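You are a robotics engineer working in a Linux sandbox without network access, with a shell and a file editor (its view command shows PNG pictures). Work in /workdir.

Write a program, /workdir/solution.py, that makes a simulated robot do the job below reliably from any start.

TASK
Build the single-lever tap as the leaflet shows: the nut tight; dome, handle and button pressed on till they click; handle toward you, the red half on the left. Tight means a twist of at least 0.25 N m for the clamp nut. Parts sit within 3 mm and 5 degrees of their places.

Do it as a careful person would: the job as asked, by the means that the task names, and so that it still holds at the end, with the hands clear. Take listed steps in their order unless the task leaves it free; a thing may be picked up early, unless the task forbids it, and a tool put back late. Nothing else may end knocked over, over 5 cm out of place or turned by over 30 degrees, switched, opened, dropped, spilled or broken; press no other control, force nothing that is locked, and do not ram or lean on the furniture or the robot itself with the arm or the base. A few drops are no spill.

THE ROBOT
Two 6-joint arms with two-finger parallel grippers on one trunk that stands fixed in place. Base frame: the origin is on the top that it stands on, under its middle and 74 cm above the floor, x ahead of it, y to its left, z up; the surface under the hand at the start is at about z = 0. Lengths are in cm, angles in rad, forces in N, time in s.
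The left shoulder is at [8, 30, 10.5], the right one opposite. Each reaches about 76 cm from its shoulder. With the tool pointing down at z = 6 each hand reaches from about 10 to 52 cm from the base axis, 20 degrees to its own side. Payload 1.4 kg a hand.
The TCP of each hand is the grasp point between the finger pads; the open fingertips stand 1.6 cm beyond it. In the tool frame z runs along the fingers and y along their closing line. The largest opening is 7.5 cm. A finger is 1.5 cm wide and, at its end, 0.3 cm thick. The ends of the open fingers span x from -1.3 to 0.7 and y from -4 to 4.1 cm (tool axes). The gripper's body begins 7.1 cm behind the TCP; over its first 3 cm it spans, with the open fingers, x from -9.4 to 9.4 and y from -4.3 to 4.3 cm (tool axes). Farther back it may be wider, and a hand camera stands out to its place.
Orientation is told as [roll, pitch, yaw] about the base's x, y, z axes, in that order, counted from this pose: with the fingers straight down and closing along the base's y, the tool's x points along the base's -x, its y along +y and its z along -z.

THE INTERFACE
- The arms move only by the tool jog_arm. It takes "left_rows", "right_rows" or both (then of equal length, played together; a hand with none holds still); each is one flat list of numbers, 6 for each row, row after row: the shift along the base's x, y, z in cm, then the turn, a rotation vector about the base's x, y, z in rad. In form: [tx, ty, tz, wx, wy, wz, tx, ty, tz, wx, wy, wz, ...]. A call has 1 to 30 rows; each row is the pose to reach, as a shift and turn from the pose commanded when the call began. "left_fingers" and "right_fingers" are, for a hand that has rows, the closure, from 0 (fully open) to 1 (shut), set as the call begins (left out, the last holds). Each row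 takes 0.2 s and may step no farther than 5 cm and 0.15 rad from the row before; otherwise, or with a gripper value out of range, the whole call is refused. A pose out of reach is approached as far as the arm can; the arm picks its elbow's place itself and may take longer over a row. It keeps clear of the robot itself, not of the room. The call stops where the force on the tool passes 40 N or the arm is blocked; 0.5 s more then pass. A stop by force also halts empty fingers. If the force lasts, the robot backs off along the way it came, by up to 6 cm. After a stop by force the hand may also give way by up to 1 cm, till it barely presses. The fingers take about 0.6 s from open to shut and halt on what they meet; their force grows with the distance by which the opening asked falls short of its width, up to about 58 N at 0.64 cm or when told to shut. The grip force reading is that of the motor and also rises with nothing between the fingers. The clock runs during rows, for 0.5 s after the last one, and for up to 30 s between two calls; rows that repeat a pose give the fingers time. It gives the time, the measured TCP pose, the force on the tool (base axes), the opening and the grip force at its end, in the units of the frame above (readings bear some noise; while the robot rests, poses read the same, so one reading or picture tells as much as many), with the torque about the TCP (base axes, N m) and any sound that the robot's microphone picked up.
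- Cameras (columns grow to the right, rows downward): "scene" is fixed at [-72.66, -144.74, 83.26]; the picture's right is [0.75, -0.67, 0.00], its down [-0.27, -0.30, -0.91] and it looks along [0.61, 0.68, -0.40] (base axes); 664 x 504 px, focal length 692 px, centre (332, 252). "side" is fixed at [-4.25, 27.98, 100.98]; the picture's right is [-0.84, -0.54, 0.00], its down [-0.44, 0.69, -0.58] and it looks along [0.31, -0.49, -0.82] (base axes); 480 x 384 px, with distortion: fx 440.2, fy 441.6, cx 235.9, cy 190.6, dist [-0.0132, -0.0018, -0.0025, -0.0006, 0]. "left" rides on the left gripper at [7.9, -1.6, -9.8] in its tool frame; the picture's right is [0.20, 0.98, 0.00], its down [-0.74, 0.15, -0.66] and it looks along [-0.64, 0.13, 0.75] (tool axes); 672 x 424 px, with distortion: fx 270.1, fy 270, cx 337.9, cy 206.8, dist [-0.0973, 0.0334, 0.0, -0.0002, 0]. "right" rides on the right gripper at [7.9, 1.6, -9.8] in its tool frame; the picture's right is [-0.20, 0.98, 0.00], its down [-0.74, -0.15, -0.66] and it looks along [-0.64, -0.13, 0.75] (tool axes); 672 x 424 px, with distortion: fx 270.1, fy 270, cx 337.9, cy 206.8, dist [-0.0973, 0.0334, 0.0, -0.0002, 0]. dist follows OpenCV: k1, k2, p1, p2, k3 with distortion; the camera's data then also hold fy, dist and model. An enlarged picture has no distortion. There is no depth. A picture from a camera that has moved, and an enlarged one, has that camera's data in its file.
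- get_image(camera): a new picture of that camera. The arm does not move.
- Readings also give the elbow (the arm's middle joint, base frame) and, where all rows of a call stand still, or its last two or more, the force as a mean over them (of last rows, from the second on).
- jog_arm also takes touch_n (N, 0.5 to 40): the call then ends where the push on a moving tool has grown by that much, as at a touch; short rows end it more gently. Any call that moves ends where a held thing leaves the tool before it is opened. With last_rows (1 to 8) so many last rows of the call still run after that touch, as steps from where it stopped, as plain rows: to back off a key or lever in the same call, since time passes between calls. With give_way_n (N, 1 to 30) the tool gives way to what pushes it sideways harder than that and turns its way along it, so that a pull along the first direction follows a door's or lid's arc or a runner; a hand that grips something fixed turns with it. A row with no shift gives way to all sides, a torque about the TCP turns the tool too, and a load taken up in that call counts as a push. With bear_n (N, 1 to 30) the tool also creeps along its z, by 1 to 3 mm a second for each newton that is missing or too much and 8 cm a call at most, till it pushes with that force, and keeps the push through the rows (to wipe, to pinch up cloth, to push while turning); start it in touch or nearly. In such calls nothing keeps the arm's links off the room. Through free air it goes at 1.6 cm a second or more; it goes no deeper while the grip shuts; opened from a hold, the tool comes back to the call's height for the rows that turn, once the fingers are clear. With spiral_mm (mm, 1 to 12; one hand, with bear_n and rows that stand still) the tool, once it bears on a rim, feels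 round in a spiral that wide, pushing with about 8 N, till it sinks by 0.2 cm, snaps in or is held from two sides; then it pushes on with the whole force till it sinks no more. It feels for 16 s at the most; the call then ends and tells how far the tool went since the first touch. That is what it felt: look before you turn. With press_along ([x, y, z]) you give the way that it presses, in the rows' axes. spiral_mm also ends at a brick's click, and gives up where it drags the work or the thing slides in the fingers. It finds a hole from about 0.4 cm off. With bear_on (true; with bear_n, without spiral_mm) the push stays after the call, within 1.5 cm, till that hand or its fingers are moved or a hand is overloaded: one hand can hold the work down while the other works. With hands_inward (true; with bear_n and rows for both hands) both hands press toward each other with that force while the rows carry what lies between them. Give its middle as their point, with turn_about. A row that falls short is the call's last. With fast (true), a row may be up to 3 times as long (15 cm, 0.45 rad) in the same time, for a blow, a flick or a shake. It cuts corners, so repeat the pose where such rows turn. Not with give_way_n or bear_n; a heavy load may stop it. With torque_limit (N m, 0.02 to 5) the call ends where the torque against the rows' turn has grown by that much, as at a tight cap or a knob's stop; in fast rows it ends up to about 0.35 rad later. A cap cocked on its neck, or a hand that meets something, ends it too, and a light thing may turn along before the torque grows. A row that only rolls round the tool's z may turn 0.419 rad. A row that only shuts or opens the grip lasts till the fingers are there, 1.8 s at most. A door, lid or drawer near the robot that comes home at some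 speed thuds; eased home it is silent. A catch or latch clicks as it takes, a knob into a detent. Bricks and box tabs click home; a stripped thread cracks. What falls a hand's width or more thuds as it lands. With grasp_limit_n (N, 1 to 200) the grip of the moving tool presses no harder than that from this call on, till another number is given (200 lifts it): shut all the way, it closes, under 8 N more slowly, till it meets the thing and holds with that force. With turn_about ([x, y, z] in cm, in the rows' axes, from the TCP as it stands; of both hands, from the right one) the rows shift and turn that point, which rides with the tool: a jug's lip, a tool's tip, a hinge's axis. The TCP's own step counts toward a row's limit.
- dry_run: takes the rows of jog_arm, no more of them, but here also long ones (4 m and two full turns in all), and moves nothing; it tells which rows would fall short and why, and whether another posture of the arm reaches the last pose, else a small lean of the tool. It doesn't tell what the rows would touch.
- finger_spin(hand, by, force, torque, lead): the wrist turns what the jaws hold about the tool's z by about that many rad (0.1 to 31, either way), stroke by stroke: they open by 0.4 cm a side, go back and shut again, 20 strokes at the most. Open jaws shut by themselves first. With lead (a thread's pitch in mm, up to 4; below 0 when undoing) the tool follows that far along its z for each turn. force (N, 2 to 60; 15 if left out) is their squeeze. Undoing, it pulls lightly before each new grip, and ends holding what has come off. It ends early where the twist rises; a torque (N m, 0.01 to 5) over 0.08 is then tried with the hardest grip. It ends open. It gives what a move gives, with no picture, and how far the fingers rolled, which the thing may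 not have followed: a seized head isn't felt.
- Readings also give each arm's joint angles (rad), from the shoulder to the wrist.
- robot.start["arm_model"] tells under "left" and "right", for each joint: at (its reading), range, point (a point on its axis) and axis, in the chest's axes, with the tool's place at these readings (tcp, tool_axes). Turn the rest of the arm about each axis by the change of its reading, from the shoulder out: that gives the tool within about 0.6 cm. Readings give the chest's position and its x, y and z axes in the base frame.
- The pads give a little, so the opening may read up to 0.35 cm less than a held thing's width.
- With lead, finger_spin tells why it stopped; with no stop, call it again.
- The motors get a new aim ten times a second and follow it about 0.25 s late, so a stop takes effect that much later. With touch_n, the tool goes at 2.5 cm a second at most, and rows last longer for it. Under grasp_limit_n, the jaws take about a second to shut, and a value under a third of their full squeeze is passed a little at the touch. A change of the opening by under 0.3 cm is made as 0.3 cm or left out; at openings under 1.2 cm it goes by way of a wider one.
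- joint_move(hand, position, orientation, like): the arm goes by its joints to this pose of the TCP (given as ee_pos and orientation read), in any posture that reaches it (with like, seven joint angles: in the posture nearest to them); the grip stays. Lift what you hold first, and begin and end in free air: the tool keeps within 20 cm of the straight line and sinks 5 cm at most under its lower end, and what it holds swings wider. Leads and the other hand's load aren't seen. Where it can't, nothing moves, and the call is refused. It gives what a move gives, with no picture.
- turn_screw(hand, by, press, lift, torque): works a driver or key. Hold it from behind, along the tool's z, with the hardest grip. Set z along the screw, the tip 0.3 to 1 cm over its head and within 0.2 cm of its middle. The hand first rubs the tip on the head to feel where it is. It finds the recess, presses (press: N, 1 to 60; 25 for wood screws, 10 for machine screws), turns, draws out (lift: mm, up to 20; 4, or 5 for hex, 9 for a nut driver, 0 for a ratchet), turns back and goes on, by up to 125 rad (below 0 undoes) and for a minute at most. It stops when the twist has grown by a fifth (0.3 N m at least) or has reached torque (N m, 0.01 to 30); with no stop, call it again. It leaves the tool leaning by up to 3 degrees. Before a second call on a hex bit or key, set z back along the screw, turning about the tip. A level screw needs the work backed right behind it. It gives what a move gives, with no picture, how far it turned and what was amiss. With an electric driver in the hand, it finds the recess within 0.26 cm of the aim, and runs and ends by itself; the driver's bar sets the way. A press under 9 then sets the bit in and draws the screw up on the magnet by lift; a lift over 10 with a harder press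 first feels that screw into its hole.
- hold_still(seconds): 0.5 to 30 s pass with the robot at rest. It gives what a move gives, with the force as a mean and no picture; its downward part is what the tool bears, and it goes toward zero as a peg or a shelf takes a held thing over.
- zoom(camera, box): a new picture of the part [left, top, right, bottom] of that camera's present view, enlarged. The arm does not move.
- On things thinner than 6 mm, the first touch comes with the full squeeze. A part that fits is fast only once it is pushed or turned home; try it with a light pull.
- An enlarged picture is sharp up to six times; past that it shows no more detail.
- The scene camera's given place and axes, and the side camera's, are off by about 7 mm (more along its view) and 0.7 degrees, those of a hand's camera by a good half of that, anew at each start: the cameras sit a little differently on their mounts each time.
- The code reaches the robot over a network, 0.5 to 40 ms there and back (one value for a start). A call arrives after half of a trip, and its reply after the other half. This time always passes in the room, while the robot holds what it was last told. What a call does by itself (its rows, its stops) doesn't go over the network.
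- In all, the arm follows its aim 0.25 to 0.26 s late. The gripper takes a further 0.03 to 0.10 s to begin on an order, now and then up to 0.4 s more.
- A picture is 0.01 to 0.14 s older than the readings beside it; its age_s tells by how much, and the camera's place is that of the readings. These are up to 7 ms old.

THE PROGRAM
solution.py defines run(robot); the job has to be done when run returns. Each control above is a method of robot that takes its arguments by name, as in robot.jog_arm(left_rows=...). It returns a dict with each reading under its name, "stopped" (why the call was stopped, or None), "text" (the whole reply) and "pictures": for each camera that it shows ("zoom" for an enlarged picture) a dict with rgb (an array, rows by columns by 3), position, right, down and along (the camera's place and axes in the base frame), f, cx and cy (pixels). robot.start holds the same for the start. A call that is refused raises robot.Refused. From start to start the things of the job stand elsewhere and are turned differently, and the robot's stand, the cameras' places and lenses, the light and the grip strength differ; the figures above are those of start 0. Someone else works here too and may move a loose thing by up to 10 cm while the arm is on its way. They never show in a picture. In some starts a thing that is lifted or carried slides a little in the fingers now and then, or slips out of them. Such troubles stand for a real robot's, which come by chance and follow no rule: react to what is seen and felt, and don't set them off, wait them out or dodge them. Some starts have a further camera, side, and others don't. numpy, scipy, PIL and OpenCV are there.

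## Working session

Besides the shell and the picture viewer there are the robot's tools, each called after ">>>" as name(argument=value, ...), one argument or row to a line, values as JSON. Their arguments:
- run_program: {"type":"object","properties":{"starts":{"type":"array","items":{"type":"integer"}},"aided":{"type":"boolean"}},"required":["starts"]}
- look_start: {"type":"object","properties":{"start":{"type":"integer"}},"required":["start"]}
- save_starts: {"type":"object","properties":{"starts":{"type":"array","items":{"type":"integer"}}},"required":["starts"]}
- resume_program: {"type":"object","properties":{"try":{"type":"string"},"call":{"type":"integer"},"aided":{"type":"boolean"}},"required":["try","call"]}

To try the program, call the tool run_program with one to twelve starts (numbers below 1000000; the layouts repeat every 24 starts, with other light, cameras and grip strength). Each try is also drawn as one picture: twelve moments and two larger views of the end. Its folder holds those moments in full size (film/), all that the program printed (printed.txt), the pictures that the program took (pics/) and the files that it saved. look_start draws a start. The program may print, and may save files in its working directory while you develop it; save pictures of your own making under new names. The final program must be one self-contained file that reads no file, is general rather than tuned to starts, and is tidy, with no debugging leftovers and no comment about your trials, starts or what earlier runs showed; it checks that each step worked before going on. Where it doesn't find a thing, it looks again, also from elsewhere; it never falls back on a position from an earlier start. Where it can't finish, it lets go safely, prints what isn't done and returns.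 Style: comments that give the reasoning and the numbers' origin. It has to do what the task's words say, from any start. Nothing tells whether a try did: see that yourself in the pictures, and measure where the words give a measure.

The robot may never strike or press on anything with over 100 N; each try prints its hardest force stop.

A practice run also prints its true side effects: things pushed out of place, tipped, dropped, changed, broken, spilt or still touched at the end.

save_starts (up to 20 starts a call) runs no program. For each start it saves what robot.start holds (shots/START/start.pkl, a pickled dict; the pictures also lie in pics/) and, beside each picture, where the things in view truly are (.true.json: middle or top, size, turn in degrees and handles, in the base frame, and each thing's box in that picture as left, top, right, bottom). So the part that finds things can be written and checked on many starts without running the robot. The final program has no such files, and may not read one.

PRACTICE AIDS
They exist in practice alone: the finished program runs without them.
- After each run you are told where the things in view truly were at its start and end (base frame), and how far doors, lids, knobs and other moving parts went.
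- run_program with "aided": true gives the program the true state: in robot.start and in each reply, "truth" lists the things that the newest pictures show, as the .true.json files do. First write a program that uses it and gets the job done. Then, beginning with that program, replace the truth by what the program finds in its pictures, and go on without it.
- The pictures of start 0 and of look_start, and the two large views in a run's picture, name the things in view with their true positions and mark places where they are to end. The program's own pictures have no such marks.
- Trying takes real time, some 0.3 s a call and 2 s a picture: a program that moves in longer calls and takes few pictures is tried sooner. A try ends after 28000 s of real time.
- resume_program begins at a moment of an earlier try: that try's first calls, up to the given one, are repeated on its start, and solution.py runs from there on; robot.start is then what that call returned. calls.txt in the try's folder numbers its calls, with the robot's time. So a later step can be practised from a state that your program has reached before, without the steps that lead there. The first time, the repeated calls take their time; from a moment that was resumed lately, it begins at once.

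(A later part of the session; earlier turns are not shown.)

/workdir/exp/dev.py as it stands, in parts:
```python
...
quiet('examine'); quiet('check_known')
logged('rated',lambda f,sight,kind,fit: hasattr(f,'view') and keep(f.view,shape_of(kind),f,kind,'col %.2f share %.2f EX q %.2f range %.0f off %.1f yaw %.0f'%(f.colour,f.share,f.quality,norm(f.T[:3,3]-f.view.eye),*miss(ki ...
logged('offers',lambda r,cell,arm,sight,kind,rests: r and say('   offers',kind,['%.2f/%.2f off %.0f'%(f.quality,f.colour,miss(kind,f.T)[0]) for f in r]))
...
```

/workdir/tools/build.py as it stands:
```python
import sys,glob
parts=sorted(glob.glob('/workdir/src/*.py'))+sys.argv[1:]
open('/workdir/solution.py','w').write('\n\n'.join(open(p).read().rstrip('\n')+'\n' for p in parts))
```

>>> run_program(
  starts=[0,1,2,3,5,6,7,8,9,10,13,18],
  aided=true,
)

```text
start 0: the program crashed; ended at 8 s after 7 calls; force stops 0; side effects: none; picture: runs/024_start0/film.png
truly, at the start (base frame, cm): base ring middle [28.4, -24.1, 0.6], turned -95.0 degrees; glide ring middle [18.0, 5.1, 1.8], turned -12.0 degrees; tap spout middle [48.3, 15.0, 2.0], turned 94.0 degrees; glide ring middle [16.1, -3.7, 1.8], turned -12.0 degrees; tap cartridge middle [57.5, -49.3, 3.0], turned 61.0 degrees; clamp nut middle [22.6, -35.9, 1.3], turned -31.0 degrees; dome cover middle [25.8, -64.2, 1.8], turned 6.0 degrees; tap handle middle [27.0, -46.1, 1.7], turned 131.0 degrees; red and blue button middle [41.3, -34.2, 0.5], turned -99.0 degrees; single-lever tap leaflet middle [60.0, -20.2, 13.3], turned -88.0 degrees; peg board middle [41.2, 4.9, 2.9], turned -96.0 degrees; ribbed board middle [17.0, 0.7, 0.8], turned -102.0 degrees
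truly, at the end (base frame, cm): base ring middle [28.4, -24.1, 0.6], turned -95.0 degrees; glide ring middle [18.0, 5.1, 1.8], turned -12.0 degrees; tap spout middle [48.3, 15.0, 2.0], turned 94.0 degrees; glide ring middle [16.1, -3.7, 1.8], turned -12.0 degrees; tap cartridge middle [57.5, -49.3, 3.0], turned 61.0 degrees; clamp nut middle [22.6, -35.9, 1.3], turned -31.0 degrees; dome cover middle [25.8, -64.2, 1.8], turned 6.0 degrees; tap handle middle [27.0, -46.1, 1.7], turned 131.0 degrees; red and blue button middle [41.3, -34.2, 0.5], turned -99.0 degrees; ribbed board middle [17.0, 0.7, 0.8], turned -102.0 degrees; peg board middle [41.2, 4.9, 2.9], turned -96.0 degrees; single-lever tap leaflet middle [60.0, -20.2, 13.3], turned -88.0 degrees
Traceback (most recent call last):
  File "solution.py", line 2713, in run
    else: _run(robot)
          ~~~~^^^^^^^
  File "solution.py", line 2552, in run
    undone = build(cell)
  File "solution.py", line 2520, in build
    wake_up(cell)
    ~~~~~~~^^^^^^
  File "solution.py", line 1997, in wake_up
    scan(cell, arm)
    ~~~~^^^^^^^^^^^
  File "solution.py", line 2584, in g
    r=f(*a,**k); show(r,*a,**k); return r
  File "solution.py", line 1884, in scan
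    check_known(cell, arm, sight)
    ~~~~~~~~~~~^^^^^^^^^^^^^^^^^^
  File "solution.py", line 2584, in g
    r=f(*a,**k); show(r,*a,**k); return r
  File "solution.py", line 2605, in g
    try: return f(*a,**k)
                ~^^^^^^^^
  File "solution.py", line 1869, in check_known
    fit = rated(sight, thing.kind, search(view, shape, [thing.T], doubt, keep=1), 0.75 if thing.kind in PARTS else 0.15)
  File "solution.py", line 2584, in g
    r=f(*a,**k); show(r,*a,**k); return r
                 ~~~~^^^^^^^^^^
TypeError: <lambda>() takes 4 positional arguments but 5 were given

start 1: the program crashed; ended at 9 s after 15 calls; force stops 0; side effects: none; picture: runs/024_start1/film.png
truly, at the start (base frame, cm): base ring middle [22.2, 22.4, 0.6], turned -46.0 degrees; glide ring middle [24.4, 47.5, 1.8], turned -25.0 degrees; tap spout middle [48.9, 24.3, 2.6], turned 6.0 degrees; glide ring middle [20.6, 39.4, 1.8], turned -25.0 degrees; tap cartridge middle [47.5, -21.3, 3.0], turned 175.0 degrees; clamp nut middle [49.7, -0.3, 1.3], turned 81.0 degrees; dome cover middle [16.2, -2.0, 1.8], turned 102.0 degrees; tap handle middle [39.4, -5.4, 1.7], turned -14.0 degrees; red and blue button middle [44.6, 16.9, 0.5], turned 9.0 degrees; peg board middle [47.7, 47.8, 2.9], turned -102.0 degrees; ribbed board middle [22.5, 43.5, 0.8], turned -115.0 degrees; single-lever tap leaflet middle [65.8, 13.1, 13.3], turned -90.0 degrees
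truly, at the end (base frame, cm): base ring middle [22.2, 22.4, 0.6], turned -46.0 degrees; glide ring middle [24.4, 47.5, 1.8], turned -25.0 degrees; tap spout middle [48.9, 24.3, 2.6], turned 6.0 degrees; glide ring middle [20.6, 39.4, 1.8], turned -25.0 degrees; tap cartridge middle [47.5, -21.3, 3.0], turned 175.0 degrees; clamp nut middle [49.7, -0.3, 1.3], turned 81.0 degrees; dome cover middle [16.2, -2.0, 1.8], turned 102.0 degrees; tap handle middle [39.4, -5.4, 1.7], turned -14.0 degrees; red and blue button middle [44.6, 16.9, 0.5], turned 9.0 degrees; ribbed board middle [22.5, 43.5, 0.8], turned -115.0 degrees; peg board middle [47.7, 47.8, 2.9], turned -102.0 degrees
Traceback (most recent call last):
  File "solution.py", line 2713, in run
    else: _run(robot)
          ~~~~^^^^^^^
  File "solution.py", line 2552, in run
    undone = build(cell)
  File "solution.py", line 2520, in build
    wake_up(cell)
    ~~~~~~~^^^^^^
  File "solution.py", line 1997, in wake_up
    scan(cell, arm)
    ~~~~^^^^^^^^^^^
  File "solution.py", line 2584, in g
    r=f(*a,**k); show(r,*a,**k); return r
  File "solution.py", line 1884, in scan
    check_known(cell, arm, sight)
    ~~~~~~~~~~~^^^^^^^^^^^^^^^^^^
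  File "solution.py", line 2584, in g
    r=f(*a,**k); show(r,*a,**k); return r
  File "solution.py", line 2605, in g
    try: return f(*a,**k)
                ~^^^^^^^^
  File "solution.py", line 1869, in check_known
    fit = rated(sight, thing.kind, search(view, shape, [thing.T], doubt, keep=1), 0.75 if thing.kind in PARTS else 0.15)
  File "solution.py", line 2584, in g
    r=f(*a,**k); show(r,*a,**k); return r
                 ~~~~^^^^^^^^^^
TypeError: <lambda>() takes 4 positional arguments but 5 were given

start 2: the program crashed; ended at 8 s after 11 calls; force stops 0; side effects: none; picture: runs/024_start2/film.png
truly, at the start (base frame, cm): base ring middle [25.0, 32.8, 0.6], turned -165.0 degrees; glide ring middle [50.7, 51.9, 1.8], turned -25.0 degrees; tap spout middle [64.7, 36.3, 5.8], turned 145.0 degrees; glide ring middle [46.8, 43.8, 1.8], turned -25.0 degrees; tap cartridge middle [30.0, -9.3, 3.0], turned 42.0 degrees; clamp nut middle [38.3, 8.0, 1.3], turned -78.0 degrees; dome cover middle [21.2, 16.6, 1.8], turned 29.0 degrees; tap handle middle [50.3, 21.9, 1.7], turned -174.0 degrees; red and blue button middle [24.0, -0.9, 0.5], turned -22.0 degrees; ribbed board middle [48.7, 47.8, 0.8], turned -115.0 degrees; peg board middle [64.1, 35.4, 2.9], turned -125.0 degrees; single-lever tap leaflet middle [56.2, 0.8, 13.3], turned -137.0 degrees
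truly, at the end (base frame, cm): base ring middle [25.0, 32.8, 0.6], turned -165.0 degrees; glide ring middle [50.7, 51.9, 1.8], turned -25.0 degrees; tap spout middle [64.7, 36.3, 5.8], turned 145.0 degrees; glide ring middle [46.8, 43.8, 1.8], turned -25.0 degrees; tap cartridge middle [30.0, -9.3, 3.0], turned 42.0 degrees; clamp nut middle [38.3, 8.0, 1.3], turned -78.0 degrees; dome cover middle [21.2, 16.6, 1.8], turned 29.0 degrees; tap handle middle [50.3, 21.9, 1.7], turned -174.0 degrees; red and blue button middle [24.0, -0.9, 0.5], turned -22.0 degrees; ribbed board middle [48.7, 47.8, 0.8], turned -115.0 degrees
Traceback (most recent call last):
  File "solution.py", line 2713, in run
    else: _run(robot)
          ~~~~^^^^^^^
  File "solution.py", line 2552, in run
    undone = build(cell)
  File "solution.py", line 2520, in build
    wake_up(cell)
    ~~~~~~~^^^^^^
  File "solution.py", line 1997, in wake_up
    scan(cell, arm)
    ~~~~^^^^^^^^^^^
  File "solution.py", line 2584, in g
    r=f(*a,**k); show(r,*a,**k); return r
  File "solution.py", line 1884, in scan
    check_known(cell, arm, sight)
    ~~~~~~~~~~~^^^^^^^^^^^^^^^^^^
  File "solution.py", line 2584, in g
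    r=f(*a,**k); show(r,*a,**k); return r
  File "solution.py", line 2605, in g
    try: return f(*a,**k)
                ~^^^^^^^^
  File "solution.py", line 1869, in check_known
    fit = rated(sight, thing.kind, search(view, shape, [thing.T], doubt, keep=1), 0.75 if thing.kind in PARTS else 0.15)
  File "solution.py", line 2584, in g
    r=f(*a,**k); show(r,*a,**k); return r
                 ~~~~^^^^^^^^^^
TypeError: <lambda>() takes 4 positional arguments but 5 were given

start 3: the program crashed; ended at 11 s after 16 calls; force stops 0; side effects: none; picture: runs/024_start3/film.png
truly, at the start (base frame, cm): base ring middle [34.1, 34.5, 0.6], turned 62.0 degrees; glide ring middle [57.6, 48.4, 1.8], turned -39.0 degrees; tap spout middle [64.4, 37.4, 5.8], turned 142.0 degrees; glide ring middle [52.0, 41.4, 1.8], turned -39.0 degrees; tap cartridge middle [43.8, 15.3, 3.0], turned 77.0 degrees; clamp nut middle [16.3, -5.4, 1.3], turned 47.0 degrees; dome cover middle [26.8, 27.0, 1.8], turned 170.0 degrees; tap handle middle [24.8, 6.1, 1.7], turned -155.0 degrees; red and blue button middle [16.7, 11.0, 0.5], turned -135.0 degrees; ribbed board middle [54.8, 44.9, 0.8], turned -129.0 degrees; peg board middle [63.7, 36.5, 2.9], turned -128.0 degrees; single-lever tap leaflet middle [52.3, -1.5, 13.3], turned -132.0 degrees
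truly, at the end (base frame, cm): base ring middle [34.1, 34.5, 0.6], turned 62.0 degrees; glide ring middle [57.6, 48.4, 1.8], turned -39.0 degrees; tap spout middle [64.4, 37.4, 5.8], turned 142.0 degrees; glide ring middle [52.0, 41.4, 1.8], turned -39.0 degrees; tap cartridge middle [43.8, 15.3, 3.0], turned 77.0 degrees; clamp nut middle [16.3, -5.4, 1.3], turned 47.0 degrees; dome cover middle [26.8, 27.0, 1.8], turned 170.0 degrees; tap handle middle [24.8, 6.1, 1.7], turned -155.0 degrees; red and blue button middle [16.7, 11.0, 0.5], turned -135.0 degrees; single-lever tap leaflet middle [52.3, -1.5, 13.3], turned -132.0 degrees
Traceback (most recent call last):
  File "solution.py", line 2713, in run
    else: _run(robot)
          ~~~~^^^^^^^
  File "solution.py", line 2552, in run
    undone = build(cell)
  File "solution.py", line 2521, in build
    survey(cell, cell.things, 12)
    ~~~~~~^^^^^^^^^^^^^^^^^^^^^^^
  File "solution.py", line 2663, in g
    say(name.upper(),text(*a,**k)); return f(*a,**k)
                                           ~^^^^^^^^
  File "solution.py", line 1982, in survey
    view = scan(cell, arm, thorough=count >= 8)
  File "solution.py", line 2584, in g
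    r=f(*a,**k); show(r,*a,**k); return r
  File "solution.py", line 1884, in scan
    check_known(cell, arm, sight)
    ~~~~~~~~~~~^^^^^^^^^^^^^^^^^^
  File "solution.py", line 2584, in g
    r=f(*a,**k); show(r,*a,**k); return r
  File "solution.py", line 2605, in g
    try: return f(*a,**k)
                ~^^^^^^^^
  File "solution.py", line 1869, in check_known
    fit = rated(sight, thing.kind, search(view, shape, [thing.T], doubt, keep=1), 0.75 if thing.kind in PARTS else 0.15)
  File "solution.py", line 2584, in g
    r=f(*a,**k); show(r,*a,**k); return r
                 ~~~~^^^^^^^^^^
TypeError: <lambda>() takes 4 positional arguments but 5 were given

start 5: the program crashed; ended at 8 s after 13 calls; force stops 0; side effects: none; picture: runs/024_start5/film.png
truly, at the start (base frame, cm): base ring middle [25.4, -7.8, 0.6], turned -132.0 degrees; glide ring middle [18.1, 22.8, 1.8], turned -8.0 degrees; tap spout middle [55.9, 37.5, 2.0], turned 167.0 degrees; glide ring middle [16.8, 13.9, 1.8], turned -8.0 degrees; tap cartridge middle [37.3, -36.0, 3.0], turned 142.0 degrees; clamp nut middle [32.6, -22.1, 1.3], turned -57.0 degrees; dome cover middle [44.7, -20.9, 1.8], turned -33.0 degrees; tap handle middle [48.5, 5.2, 1.7], turned -58.0 degrees; red and blue button middle [31.3, -15.9, 0.5], turned -98.0 degrees; peg board middle [50.2, 25.4, 2.9], turned -90.0 degrees; ribbed board middle [17.5, 18.4, 0.8], turned -98.0 degrees; single-lever tap leaflet middle [66.4, -7.6, 13.3], turned -91.0 degrees
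truly, at the end (base frame, cm): base ring middle [25.4, -7.8, 0.6], turned -132.0 degrees; glide ring middle [18.1, 22.8, 1.8], turned -8.0 degrees; tap spout middle [55.9, 37.5, 2.0], turned 167.0 degrees; glide ring middle [16.8, 13.9, 1.8], turned -8.0 degrees; tap cartridge middle [37.3, -36.0, 3.0], turned 142.0 degrees; clamp nut middle [32.6, -22.1, 1.3], turned -57.0 degrees; dome cover middle [44.7, -20.9, 1.8], turned -33.0 degrees; tap handle middle [48.5, 5.2, 1.7], turned -58.0 degrees; red and blue button middle [31.3, -15.9, 0.5], turned -98.0 degrees; ribbed board middle [17.5, 18.4, 0.8], turned -98.0 degrees; peg board middle [50.2, 25.4, 2.9], turned -90.0 degrees
Traceback (most recent call last):
  File "solution.py", line 2713, in run
    else: _run(robot)
          ~~~~^^^^^^^
  File "solution.py", line 2552, in run
    undone = build(cell)
  File "solution.py", line 2520, in build
    wake_up(cell)
    ~~~~~~~^^^^^^
  File "solution.py", line 1997, in wake_up
    scan(cell, arm)
    ~~~~^^^^^^^^^^^
  File "solution.py", line 2584, in g
    r=f(*a,**k); show(r,*a,**k); return r
  File "solution.py", line 1884, in scan
    check_known(cell, arm, sight)
    ~~~~~~~~~~~^^^^^^^^^^^^^^^^^^
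  File "solution.py", line 2584, in g
    r=f(*a,**k); show(r,*a,**k); return r
  File "solution.py", line 2605, in g
    try: return f(*a,**k)
                ~^^^^^^^^
  File "solution.py", line 1869, in check_known
    fit = rated(sight, thing.kind, search(view, shape, [thing.T], doubt, keep=1), 0.75 if thing.kind in PARTS else 0.15)
  File "solution.py", line 2584, in g
    r=f(*a,**k); show(r,*a,**k); return r
                 ~~~~^^^^^^^^^^
TypeError: <lambda>() takes 4 positional arguments but 5 were given

start 6: the program crashed; ended at 9 s after 15 calls; force stops 0; side effects: none; picture: runs/024_start6/film.png
truly, at the start (base frame, cm): base ring middle [26.6, 37.3, 0.6], turned 148.0 degrees; glide ring middle [33.1, 58.0, 1.8], turned -6.0 degrees; tap spout middle [21.1, 57.1, 2.6], turned -178.0 degrees; glide ring middle [32.1, 49.0, 1.8], turned -6.0 degrees; tap cartridge middle [14.4, 1.3, 3.0], turned 159.0 degrees; clamp nut middle [25.7, 19.0, 1.3], turned -61.0 degrees; dome cover middle [30.1, -10.7, 1.8], turned -155.0 degrees; tap handle middle [47.5, 21.8, 1.7], turned -73.0 degrees; red and blue button middle [41.6, -7.2, 0.5], turned 12.0 degrees; peg board middle [44.0, 54.5, 2.9], turned -90.0 degrees; ribbed board middle [32.6, 53.5, 0.8], turned -96.0 degrees; single-lever tap leaflet middle [66.2, 12.8, 13.3], turned -91.0 degrees
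truly, at the end (base frame, cm): base ring middle [26.6, 37.3, 0.6], turned 148.0 degrees; glide ring middle [33.1, 58.0, 1.8], turned -6.0 degrees; tap spout middle [21.1, 57.1, 2.6], turned -178.0 degrees; glide ring middle [32.1, 49.0, 1.8], turned -6.0 degrees; tap cartridge middle [14.4, 1.3, 3.0], turned 159.0 degrees; clamp nut middle [25.7, 19.0, 1.3], turned -61.0 degrees; dome cover middle [30.1, -10.7, 1.8], turned -155.0 degrees; tap handle middle [47.5, 21.8, 1.7], turned -73.0 degrees; red and blue button middle [41.6, -7.2, 0.5], turned 12.0 degrees; ribbed board middle [32.6, 53.5, 0.8], turned -96.0 degrees; peg board middle [44.0, 54.5, 2.9], turned -90.0 degrees
Traceback (most recent call last):
  File "solution.py", line 2713, in run
    else: _run(robot)
          ~~~~^^^^^^^
  File "solution.py", line 2552, in run
    undone = build(cell)
  File "solution.py", line 2520, in build
    wake_up(cell)
    ~~~~~~~^^^^^^
  File "solution.py", line 1997, in wake_up
    scan(cell, arm)
    ~~~~^^^^^^^^^^^
  File "solution.py", line 2584, in g
    r=f(*a,**k); show(r,*a,**k); return r
  File "solution.py", line 1884, in scan
    check_known(cell, arm, sight)
    ~~~~~~~~~~~^^^^^^^^^^^^^^^^^^
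  File "solution.py", line 2584, in g
    r=f(*a,**k); show(r,*a,**k); return r
  File "solution.py", line 2605, in g
    try: return f(*a,**k)
                ~^^^^^^^^
  File "solution.py", line 1869, in check_known
    fit = rated(sight, thing.kind, search(view, shape, [thing.T], doubt, keep=1), 0.75 if thing.kind in PARTS else 0.15)
  File "solution.py", line 2584, in g
    r=f(*a,**k); show(r,*a,**k); return r
                 ~~~~^^^^^^^^^^
TypeError: <lambda>() takes 4 positional arguments but 5 were given

start 7: the program crashed; ended at 13 s after 20 calls; force stops 0; side effects: none; picture: runs/024_start7/film.png
truly, at the start (base frame, cm): base ring middle [2.3, -15.7, 0.6], turned -159.0 degrees; glide ring middle [11.8, -3.2, 1.8], turned 53.0 degrees; tap spout middle [23.8, -27.0, 2.6], turned -112.0 degrees; glide ring middle [19.1, -8.6, 1.8], turned 53.0 degrees; tap cartridge middle [50.5, -28.1, 3.0], turned -65.0 degrees; clamp nut middle [39.9, -43.7, 1.3], turned -60.0 degrees; dome cover middle [66.8, -51.8, 1.8], turned -165.0 degrees; tap handle middle [46.2, -58.3, 1.7], turned -59.0 degrees; red and blue button middle [42.0, -32.4, 0.5], turned 75.0 degrees; single-lever tap leaflet middle [55.9, -10.9, 13.3], turned -39.0 degrees; peg board middle [20.8, 6.0, 2.9], turned -45.0 degrees; ribbed board middle [15.5, -5.9, 0.8], turned -37.0 degrees
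truly, at the end (base frame, cm): base ring middle [2.3, -15.7, 0.6], turned -159.0 degrees; glide ring middle [11.8, -3.2, 1.8], turned 53.0 degrees; tap spout middle [23.8, -27.0, 2.6], turned -112.0 degrees; glide ring middle [19.1, -8.6, 1.8], turned 53.0 degrees; tap cartridge middle [50.5, -28.1, 3.0], turned -65.0 degrees; clamp nut middle [39.9, -43.7, 1.3], turned -60.0 degrees; dome cover middle [66.8, -51.8, 1.8], turned -165.0 degrees; tap handle middle [46.2, -58.3, 1.7], turned -59.0 degrees; red and blue button middle [42.0, -32.4, 0.5], turned 75.0 degrees; peg board middle [20.8, 6.0, 2.9], turned -45.0 degrees; ribbed board middle [15.5, -5.9, 0.8], turned -37.0 degrees
Traceback (most recent call last):
  File "solution.py", line 2713, in run
    else: _run(robot)
          ~~~~^^^^^^^
  File "solution.py", line 2552, in run
    undone = build(cell)
  File "solution.py", line 2521, in build
    survey(cell, cell.things, 12)
    ~~~~~~^^^^^^^^^^^^^^^^^^^^^^^
  File "solution.py", line 2663, in g
    say(name.upper(),text(*a,**k)); return f(*a,**k)
                                           ~^^^^^^^^
  File "solution.py", line 1982, in survey
    view = scan(cell, arm, thorough=count >= 8)
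  File "solution.py", line 2584, in g
    r=f(*a,**k); show(r,*a,**k); return r
  File "solution.py", line 1884, in scan
    check_known(cell, arm, sight)
    ~~~~~~~~~~~^^^^^^^^^^^^^^^^^^
  File "solution.py", line 2584, in g
    r=f(*a,**k); show(r,*a,**k); return r
  File "solution.py", line 2605, in g
    try: return f(*a,**k)
                ~^^^^^^^^
  File "solution.py", line 1869, in check_known
    fit = rated(sight, thing.kind, search(view, shape, [thing.T], doubt, keep=1), 0.75 if thing.kind in PARTS else 0.15)
  File "solution.py", line 2584, in g
    r=f(*a,**k); show(r,*a,**k); return r
                 ~~~~^^^^^^^^^^
TypeError: <lambda>() takes 4 positional arguments but 5 were given

start 8: the program crashed; ended at 9 s after 16 calls; force stops 0; side effects: none; picture: runs/024_start8/film.png
truly, at the start (base frame, cm): base ring middle [52.1, 20.3, 0.6], turned 135.0 degrees; glide ring middle [38.5, 51.0, 1.8], turned -16.0 degrees; tap spout middle [65.6, 30.3, 2.6], turned -61.0 degrees; glide ring middle [36.0, 42.4, 1.8], turned -16.0 degrees; tap cartridge middle [25.8, 5.4, 3.0], turned 69.0 degrees; clamp nut middle [43.3, 14.4, 1.3], turned 148.0 degrees; dome cover middle [15.8, 13.6, 1.8], turned 6.0 degrees; tap handle middle [38.5, 30.3, 1.7], turned -41.0 degrees; red and blue button middle [18.1, -7.2, 0.5], turned -168.0 degrees; ribbed board middle [37.3, 46.7, 0.8], turned -106.0 degrees; peg board middle [65.7, 34.7, 2.9], turned -128.0 degrees; single-lever tap leaflet middle [54.0, -1.5, 13.3], turned -136.0 degrees
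truly, at the end (base frame, cm): base ring middle [52.1, 20.3, 0.6], turned 135.0 degrees; glide ring middle [38.5, 51.0, 1.8], turned -16.0 degrees; tap spout middle [65.6, 30.3, 2.6], turned -61.0 degrees; glide ring middle [36.0, 42.4, 1.8], turned -16.0 degrees; tap cartridge middle [25.8, 5.4, 3.0], turned 69.0 degrees; clamp nut middle [43.3, 14.4, 1.3], turned 148.0 degrees; dome cover middle [15.8, 13.6, 1.8], turned 6.0 degrees; tap handle middle [38.5, 30.3, 1.7], turned -41.0 degrees; red and blue button middle [18.1, -7.2, 0.5], turned -168.0 degrees; ribbed board middle [37.3, 46.7, 0.8], turned -106.0 degrees; single-lever tap leaflet middle [54.0, -1.5, 13.3], turned -136.0 degrees
Traceback (most recent call last):
  File "solution.py", line 2713, in run
    else: _run(robot)
          ~~~~^^^^^^^
  File "solution.py", line 2552, in run
    undone = build(cell)
  File "solution.py", line 2520, in build
    wake_up(cell)
    ~~~~~~~^^^^^^
  File "solution.py", line 1997, in wake_up
    scan(cell, arm)
    ~~~~^^^^^^^^^^^
  File "solution.py", line 2584, in g
    r=f(*a,**k); show(r,*a,**k); return r
  File "solution.py", line 1884, in scan
    check_known(cell, arm, sight)
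    ~~~~~~~~~~~^^^^^^^^^^^^^^^^^^
  File "solution.py", line 2584, in g
    r=f(*a,**k); show(r,*a,**k); return r
  File "solution.py", line 2605, in g
    try: return f(*a,**k)
                ~^^^^^^^^
  File "solution.py", line 1869, in check_known
    fit = rated(sight, thing.kind, search(view, shape, [thing.T], doubt, keep=1), 0.75 if thing.kind in PARTS else 0.15)
  File "solution.py", line 2584, in g
    r=f(*a,**k); show(r,*a,**k); return r
                 ~~~~^^^^^^^^^^
TypeError: <lambda>() takes 4 positional arguments but 5 were given

start 9: the program crashed; ended at 11 s after 17 calls; force stops 0; side effects: none; picture: runs/024_start9/film.png
truly, at the start (base frame, cm): base ring middle [46.7, 13.2, 0.6], turned -161.0 degrees; glide ring middle [41.0, 53.4, 1.8], turned -12.0 degrees; tap spout middle [55.7, 31.9, 5.8], turned 152.0 degrees; glide ring middle [39.0, 44.6, 1.8], turned -12.0 degrees; tap cartridge middle [22.3, 28.7, 3.0], turned 20.0 degrees; clamp nut middle [22.6, -4.4, 1.3], turned -67.0 degrees; dome cover middle [35.4, -0.6, 1.8], turned 173.0 degrees; tap handle middle [27.7, 8.6, 1.7], turned 68.0 degrees; red and blue button middle [41.0, 7.1, 0.5], turned -89.0 degrees; ribbed board middle [40.0, 49.0, 0.8], turned -102.0 degrees; single-lever tap leaflet middle [60.5, 1.7, 13.3], turned -135.0 degrees; peg board middle [55.2, 30.9, 2.9], turned -118.0 degrees
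truly, at the end (base frame, cm): base ring middle [46.7, 13.2, 0.6], turned -161.0 degrees; glide ring middle [41.0, 53.4, 1.8], turned -12.0 degrees; tap spout middle [55.7, 31.9, 5.8], turned 152.0 degrees; glide ring middle [39.0, 44.6, 1.8], turned -12.0 degrees; tap cartridge middle [22.3, 28.7, 3.0], turned 20.0 degrees; clamp nut middle [22.6, -4.4, 1.3], turned -67.0 degrees; dome cover middle [35.4, -0.6, 1.8], turned 173.0 degrees; tap handle middle [27.7, 8.6, 1.7], turned 68.0 degrees; red and blue button middle [41.0, 7.1, 0.5], turned -89.0 degrees; ribbed board middle [40.0, 49.0, 0.8], turned -102.0 degrees
Traceback (most recent call last):
  File "solution.py", line 2713, in run
    else: _run(robot)
          ~~~~^^^^^^^
  File "solution.py", line 2552, in run
    undone = build(cell)
  File "solution.py", line 2521, in build
    survey(cell, cell.things, 12)
    ~~~~~~^^^^^^^^^^^^^^^^^^^^^^^
  File "solution.py", line 2663, in g
    say(name.upper(),text(*a,**k)); return f(*a,**k)
                                           ~^^^^^^^^
  File "solution.py", line 1982, in survey
    view = scan(cell, arm, thorough=count >= 8)
  File "solution.py", line 2584, in g
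    r=f(*a,**k); show(r,*a,**k); return r
  File "solution.py", line 1884, in scan
    check_known(cell, arm, sight)
    ~~~~~~~~~~~^^^^^^^^^^^^^^^^^^
  File "solution.py", line 2584, in g
    r=f(*a,**k); show(r,*a,**k); return r
  File "solution.py", line 2605, in g
    try: return f(*a,**k)
                ~^^^^^^^^
  File "solution.py", line 1869, in check_known
    fit = rated(sight, thing.kind, search(view, shape, [thing.T], doubt, keep=1), 0.75 if thing.kind in PARTS else 0.15)
  File "solution.py", line 2584, in g
    r=f(*a,**k); show(r,*a,**k); return r
                 ~~~~^^^^^^^^^^
TypeError: <lambda>() takes 4 positional arguments but 5 were given

start 10: the program crashed; ended at 12 s after 22 calls; force stops 0; side effects: none; picture: runs/024_start10/film.png
truly, at the start (base frame, cm): base ring middle [18.5, 9.9, 0.6], turned 125.0 degrees; glide ring middle [28.7, 19.2, 1.8], turned 1.0 degrees; tap spout middle [48.9, 29.4, 3.2], turned -121.0 degrees; glide ring middle [28.8, 10.2, 1.8], turned 1.0 degrees; tap cartridge middle [23.2, -31.2, 3.0], turned 135.0 degrees; clamp nut middle [53.5, -35.9, 1.3], turned -8.0 degrees; dome cover middle [34.7, -31.1, 1.8], turned 92.0 degrees; tap handle middle [45.1, -14.5, 1.7], turned -17.0 degrees; red and blue button middle [28.2, -14.8, 0.5], turned -109.0 degrees; peg board middle [42.3, 31.6, 2.9], turned -105.0 degrees; ribbed board middle [28.7, 14.7, 0.8], turned -89.0 degrees; single-lever tap leaflet middle [63.3, -4.2, 13.3], turned -85.0 degrees
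truly, at the end (base frame, cm): base ring middle [18.5, 9.9, 0.6], turned 125.0 degrees; glide ring middle [28.7, 19.2, 1.8], turned 1.0 degrees; tap spout middle [48.9, 29.4, 3.2], turned -121.0 degrees; glide ring middle [28.8, 10.2, 1.8], turned 1.0 degrees; tap cartridge middle [23.2, -31.2, 3.0], turned 135.0 degrees; clamp nut middle [53.5, -35.9, 1.3], turned -8.0 degrees; dome cover middle [34.7, -31.1, 1.8], turned 92.0 degrees; tap handle middle [45.1, -14.5, 1.7], turned -17.0 degrees; red and blue button middle [28.2, -14.8, 0.5], turned -109.0 degrees; ribbed board middle [28.7, 14.7, 0.8], turned -89.0 degrees; peg board middle [42.3, 31.6, 2.9], turned -105.0 degrees
Traceback (most recent call last):
  File "solution.py", line 2713, in run
    else: _run(robot)
          ~~~~^^^^^^^
  File "solution.py", line 2552, in run
    undone = build(cell)
  File "solution.py", line 2521, in build
    survey(cell, cell.things, 12)
    ~~~~~~^^^^^^^^^^^^^^^^^^^^^^^
  File "solution.py", line 2663, in g
    say(name.upper(),text(*a,**k)); return f(*a,**k)
                                           ~^^^^^^^^
  File "solution.py", line 1982, in survey
    view = scan(cell, arm, thorough=count >= 8)
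  File "solution.py", line 2584, in g
    r=f(*a,**k); show(r,*a,**k); return r
  File "solution.py", line 1884, in scan
    check_known(cell, arm, sight)
    ~~~~~~~~~~~^^^^^^^^^^^^^^^^^^
  File "solution.py", line 2584, in g
    r=f(*a,**k); show(r,*a,**k); return r
  File "solution.py", line 2605, in g
    try: return f(*a,**k)
                ~^^^^^^^^
  File "solution.py", line 1869, in check_known
    fit = rated(sight, thing.kind, search(view, shape, [thing.T], doubt, keep=1), 0.75 if thing.kind in PARTS else 0.15)
  File "solution.py", line 2584, in g
    r=f(*a,**k); show(r,*a,**k); return r
                 ~~~~^^^^^^^^^^
TypeError: <lambda>() takes 4 positional arguments but 5 were given

start 13: the program crashed; ended at 12 s after 19 calls; force stops 0; side effects: none; picture: runs/024_start13/film.png
truly, at the start (base frame, cm): base ring middle [25.7, 3.9, 0.6], turned -47.0 degrees; glide ring middle [30.3, 33.1, 1.8], turned 17.0 degrees; tap spout middle [48.9, 32.2, 3.2], turned -137.0 degrees; glide ring middle [33.0, 24.5, 1.8], turned 17.0 degrees; tap cartridge middle [22.8, -5.7, 3.0], turned -179.0 degrees; clamp nut middle [32.5, -22.0, 1.3], turned -135.0 degrees; dome cover middle [23.9, -13.0, 1.8], turned 47.0 degrees; tap handle middle [43.1, -20.5, 1.7], turned -4.0 degrees; red and blue button middle [34.5, -33.3, 0.5], turned -24.0 degrees; peg board middle [44.4, 28.0, 2.9], turned -87.0 degrees; ribbed board middle [31.6, 28.8, 0.8], turned -73.0 degrees; single-lever tap leaflet middle [61.1, -15.9, 13.3], turned -98.0 degrees
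truly, at the end (base frame, cm): base ring middle [25.7, 3.9, 0.6], turned -47.0 degrees; glide ring middle [30.3, 33.1, 1.8], turned 17.0 degrees; tap spout middle [48.9, 32.2, 3.2], turned -137.0 degrees; glide ring middle [33.0, 24.5, 1.8], turned 17.0 degrees; tap cartridge middle [22.8, -5.7, 3.0], turned -179.0 degrees; clamp nut middle [32.5, -22.0, 1.3], turned -135.0 degrees; dome cover middle [23.9, -13.0, 1.8], turned 47.0 degrees; tap handle middle [43.1, -20.5, 1.7], turned -4.0 degrees; red and blue button middle [34.5, -33.3, 0.5], turned -24.0 degrees; ribbed board middle [31.6, 28.8, 0.8], turned -73.0 degrees; peg board middle [44.4, 28.0, 2.9], turned -87.0 degrees; single-lever tap leaflet middle [61.1, -15.9, 13.3], turned -98.0 degrees
Traceback (most recent call last):
  File "solution.py", line 2713, in run
    else: _run(robot)
          ~~~~^^^^^^^
  File "solution.py", line 2552, in run
    undone = build(cell)
  File "solution.py", line 2521, in build
    survey(cell, cell.things, 12)
    ~~~~~~^^^^^^^^^^^^^^^^^^^^^^^
  File "solution.py", line 2663, in g
    say(name.upper(),text(*a,**k)); return f(*a,**k)
                                           ~^^^^^^^^
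  File "solution.py", line 1982, in survey
    view = scan(cell, arm, thorough=count >= 8)
  File "solution.py", line 2584, in g
    r=f(*a,**k); show(r,*a,**k); return r
  File "solution.py", line 1884, in scan
    check_known(cell, arm, sight)
    ~~~~~~~~~~~^^^^^^^^^^^^^^^^^^
  File "solution.py", line 2584, in g
    r=f(*a,**k); show(r,*a,**k); return r
  File "solution.py", line 2605, in g
    try: return f(*a,**k)
                ~^^^^^^^^
  File "solution.py", line 1869, in check_known
    fit = rated(sight, thing.kind, search(view, shape, [thing.T], doubt, keep=1), 0.75 if thing.kind in PARTS else 0.15)
  File "solution.py", line 2584, in g
    r=f(*a,**k); show(r,*a,**k); return r
                 ~~~~^^^^^^^^^^
TypeError: <lambda>() takes 4 positional arguments but 5 were given

start 18: the program crashed; ended at 9 s after 12 calls; force stops 0; side effects: none; picture: runs/024_start18/film.png
truly, at the start (base frame, cm): base ring middle [43.5, -16.3, 0.6], turned -155.0 degrees; glide ring middle [71.4, 8.9, 1.8], turned -81.0 degrees; tap spout middle [42.8, 5.3, 2.6], turned -66.0 degrees; glide ring middle [62.6, 7.5, 1.8], turned -81.0 degrees; tap cartridge middle [29.5, -5.0, 3.0], turned -20.0 degrees; clamp nut middle [33.9, -17.8, 1.3], turned 102.0 degrees; dome cover middle [23.7, 5.5, 1.8], turned -140.0 degrees; tap handle middle [22.9, -18.3, 1.7], turned 158.0 degrees; red and blue button middle [18.2, 16.0, 0.5], turned -83.0 degrees; single-lever tap leaflet middle [46.1, -36.1, 13.3], turned 180.0 degrees; ribbed board middle [67.0, 8.2, 0.8], turned -171.0 degrees; peg board middle [74.5, -14.0, 2.9], turned -180.0 degrees
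truly, at the end (base frame, cm): base ring middle [43.5, -16.3, 0.6], turned -155.0 degrees; glide ring middle [71.4, 8.9, 1.8], turned -81.0 degrees; tap spout middle [42.8, 5.3, 2.6], turned -66.0 degrees; glide ring middle [62.6, 7.5, 1.8], turned -81.0 degrees; tap cartridge middle [29.5, -5.0, 3.0], turned -20.0 degrees; clamp nut middle [33.9, -17.8, 1.3], turned 102.0 degrees; dome cover middle [23.7, 5.5, 1.8], turned -140.0 degrees; tap handle middle [22.9, -18.3, 1.7], turned 158.0 degrees; red and blue button middle [18.2, 16.0, 0.5], turned -83.0 degrees; single-lever tap leaflet middle [46.1, -36.1, 13.3], turned 180.0 degrees
Traceback (most recent call last):
  File "solution.py", line 2713, in run
    else: _run(robot)
          ~~~~^^^^^^^
  File "solution.py", line 2552, in run
    undone = build(cell)
  File "solution.py", line 2520, in build
    wake_up(cell)
    ~~~~~~~^^^^^^
  File "solution.py", line 1997, in wake_up
    scan(cell, arm)
    ~~~~^^^^^^^^^^^
  File "solution.py", line 2584, in g
    r=f(*a,**k); show(r,*a,**k); return r
  File "solution.py", line 1884, in scan
    check_known(cell, arm, sight)
    ~~~~~~~~~~~^^^^^^^^^^^^^^^^^^
  File "solution.py", line 2584, in g
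    r=f(*a,**k); show(r,*a,**k); return r
  File "solution.py", line 2605, in g
    try: return f(*a,**k)
                ~^^^^^^^^
  File "solution.py", line 1869, in check_known
    fit = rated(sight, thing.kind, search(view, shape, [thing.T], doubt, keep=1), 0.75 if thing.kind in PARTS else 0.15)
  File "solution.py", line 2584, in g
    r=f(*a,**k); show(r,*a,**k); return r
                 ~~~~^^^^^^^^^^
TypeError: <lambda>() takes 4 positional arguments but 5 were given
```

```bash
cd /workdir; rm -rf runs/024_*; sed -i "s/logged('rated',lambda f,sight,kind,fit: /logged('rated',lambda f,sight,kind,fit,*a: /" exp/dev.py; python tools/build.py exp/dev.py exp/full.py
```

```text
(no output)
```

>>> run_program(
  starts=[8],
  aided=true,
)

```text
start 8: the program ran to its end; ended at 181 s after 131 calls; force stops 0; side effects: tap spout is still touched; picture: runs/025_start8/film.png
truly, at the start (base frame, cm): base ring middle [52.1, 20.3, 0.6], turned 135.0 degrees; glide ring middle [38.5, 51.0, 1.8], turned -16.0 degrees; tap spout middle [65.6, 30.3, 2.6], turned -61.0 degrees; glide ring middle [36.0, 42.4, 1.8], turned -16.0 degrees; tap cartridge middle [25.8, 5.4, 3.0], turned 69.0 degrees; clamp nut middle [43.3, 14.4, 1.3], turned 148.0 degrees; dome cover middle [15.8, 13.6, 1.8], turned 6.0 degrees; tap handle middle [38.5, 30.3, 1.7], turned -41.0 degrees; red and blue button middle [18.1, -7.2, 0.5], turned -168.0 degrees; ribbed board middle [37.3, 46.7, 0.8], turned -106.0 degrees; peg board middle [65.7, 34.7, 2.9], turned -128.0 degrees; single-lever tap leaflet middle [54.0, -1.5, 13.3], turned -136.0 degrees
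truly, at the end (base frame, cm): base ring middle [36.4, 19.5, 2.4], turned 152.0 degrees; glide ring middle [38.5, 51.0, 1.8], turned -16.0 degrees; tap spout middle [51.2, 40.2, 3.4], turned -14.0 degrees; glide ring middle [36.4, 19.5, 3.1], turned -45.0 degrees; tap cartridge middle [25.8, 5.4, 3.0], turned 69.0 degrees; clamp nut middle [43.3, 14.4, 1.3], turned 148.0 degrees; dome cover middle [15.8, 13.6, 1.8], turned 6.0 degrees; tap handle middle [38.5, 30.3, 1.7], turned -41.0 degrees; red and blue button middle [18.1, -7.2, 0.5], turned -168.0 degrees; peg board middle [65.2, 34.1, 2.9], turned -128.0 degrees; ribbed board middle [37.3, 46.7, 0.8], turned -106.0 degrees; single-lever tap leaflet middle [54.0, -1.5, 13.3], turned -136.0 degrees
spout: the hand doesn't get to its place
spout: no place to put the spout down
spout: no place to put the spout down
spout: no place to put the spout down
spout: no place to put the spout down
spout: no place to put the spout down
spout: no place to put the spout down
spout: no place to put the spout down
withdrawing: no place to put the spout down
withdrawing: no place to put the spout down
withdrawing: no place to put the spout down
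Not done: the spout isn't fitted; the glide ring isn't fitted; the cartridge isn't fitted; the nut isn't fitted; the dome isn't fitted; the handle isn't fitted; the button isn't fitted.
```

```bash
cd /workdir; sed -n '/===== advance spout/,$p' runs/025_start8/out.txt | grep -v "offers\|SCAN" | cut -c1-190 | head -48
```

```text
[99 131s] ===== advance spout
[99 131s] plan spout left cost 11.0 VIA lean 0.86 open 3.9 at [75.03 25.85] target [59.62 46.4   0.94 -2.62]
[99 131s] plan spout left cost 11.0 VIA lean 0.86 open 3.9 at [75.03 25.85] target [59.62 46.4   0.94 -2.62]
[100 138s] view spout left [58.67 35.58 11.28] lean 0.64
[102 138s]    fit spout score 0.86 n 172 surprise 2 [-1.14  0.81  0.06  1.92  3.29  0.05] col 0.77 share 0.78 EX q 0.91 range 34 off 1.5 yaw -1 o66
[103 138s]    fit spout score 0.45 n 99 surprise 2 [-0.5  -2.17  0.11  2.4   0.11  1.12] col 0.40 share 0.72 EX q 0.12 range 30 off 14.2 yaw -72 o67
[104 138s]    fit spout score 0.88 n 170 surprise 1 [-0.03  0.01 -0.23  0.41 -0.43 -0.03] LOCATE o69
[104 138s] located spout off 0.12 [74.7  25.49  2.64]
[104 138s]    TRUE tap spout [65.6, 30.3, 2.6] yaw -61.0 tilt 90 [-0.3, 5.5]
[104 138s] plan spout left cost 15.5 VIA lean 0.86 open 3.0 at [74.7  25.49] target [52.   50.8   0.94 -1.57]
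[104 138s] GRIP spout left cost 15.5 VIA lean 0.86 open 3.0 at [74.7  25.49] target [52.   50.8   0.94 -1.57]
[106 148s]   steady [ 0.02 -0.07  0.05  0.12 -0.05 -0.07]
[107 148s]    fit spout score 0.90 n 114 surprise 1 [ 0.04 -0.11 -0.22 -0.12 -0.31 -0.1 ] LOCATE o70
[107 148s] located spout off 0.14 [74.79 25.4   2.65]
[107 148s]    TRUE tap spout [65.6, 30.3, 2.6] yaw -61.0 tilt 90 [-0.3, 5.5]
[108 151s]   steady [-0.07  0.02 -0.09 -0.    0.38  0.07]
[109 154s]   steady [ 0.18  0.05  0.43  0.12 -0.66 -0.14]
[110 157s]   steady [ 0.26  0.05  0.45  0.12 -0.89  0.16]
[113 157s] SNAP blocked o71 [-0.06  0.55  1.84 -0.2   1.41 -0.78] F [1.6, 0.1, -0.1] M [0.01, 0.02, 0.0]
[114 160s]   steady [ 0.26  0.08  0.43  0.05 -0.74 -0.11]
[115 161s] gripped True 2.02 57.8 [-0.06  0.55  1.83 -0.2   1.4  -0.78] [-0.16 -0.15  0.03 -0.49  0.04  0.32]
[116 166s]   steady [-2.01  0.07 -3.85 -0.18  7.33  0.72]
[117 166s]    fit spout score 0.76 n 134 surprise 6 [-0.02 -0.12 -0.08 -0.62 -0.62 -1.03]  o72
[117 166s]    TRUE tap spout [63.6, 30.9, 5.0] yaw -168.0 tilt 84 [1.5, 8.4]
[117 166s] PUT_DOWN spout
[119 172s]    fit spout score 0.38 n 137 surprise 4 [ 0.15 -0.05 -0.15 -1.14  0.78 -1.49]  o73
[119 172s]    fit spout score 0.58 n 165 surprise 1 [ 0.2   0.41 -0.12 -0.52 -3.65 -0.74]  o74
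[119 172s]    TRUE tap spout [53.0, 40.5, 6.4] yaw -19.0 tilt 2 [1.6, 11.2]
[120 173s]   TEXT jog_arm left hand out of reach, approached as far as the arm can: row 3 (row 3: joint 6 at its end (1 is at the shoulder); short by 0.6 cm and 0.052 rad)
[120 173s]   steady [  0.     0.68   2.44  -9.81   2.31 -10.72]
[121 177s]   steady [-1.17 -0.1  -1.12  6.23 22.4  -9.87]
[121 177s] SETBACK the hand doesn't get to its place
[122 177s]    fit spout score 0.41 n 174 surprise 1 [ 0.06 -0.05 -0.11 -0.17  0.88 -0.32]  o75
[122 177s]    fit spout score 0.67 n 183 surprise 2 [ 0.15 -0.1  -0.68 -1.93 -2.74  0.15]  o76
[122 177s]    TRUE tap spout [51.2, 40.2, 3.5] yaw -14.0 tilt 28 [-4.2, 11.1]
[122 177s] PUT_DOWN spout
[122 177s] SETBACK no place to put the spout down
[123 177s]    fit spout score 0.63 n 184 surprise 0 [-0.04 -0.02 -0.03 -0.12 -0.09  0.16]  o77
[123 177s]    fit spout score 0.73 n 185 surprise 1 [-0.04 -0.45 -0.11 -1.02 -2.23  0.46]  o78
[123 177s]    TRUE tap spout [51.2, 40.2, 3.5] yaw -14.0 tilt 28 [-4.2, 11.1]
[123 177s] PUT_DOWN spout
[123 177s] SETBACK no place to put the spout down
[124 177s]    fit spout score 0.70 n 190 surprise 0 [-0.05 -0.04 -0.01 -0.01  0.18  0.21]  o79
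[124 177s]    fit spout score 0.71 n 187 surprise 0 [-0.05 -0.09  0.   -0.1  -0.25  0.29]  o80
[124 177s]    TRUE tap spout [51.2, 40.2, 3.5] yaw -14.0 tilt 28 [-4.2, 11.1]
[124 177s] PUT_DOWN spout
[124 177s] SETBACK no place to put the spout down
[125 177s]    fit spout score 0.73 n 188 surprise 0 [-0.02 -0.04  0.   -0.01  0.06  0.11]  o81
```

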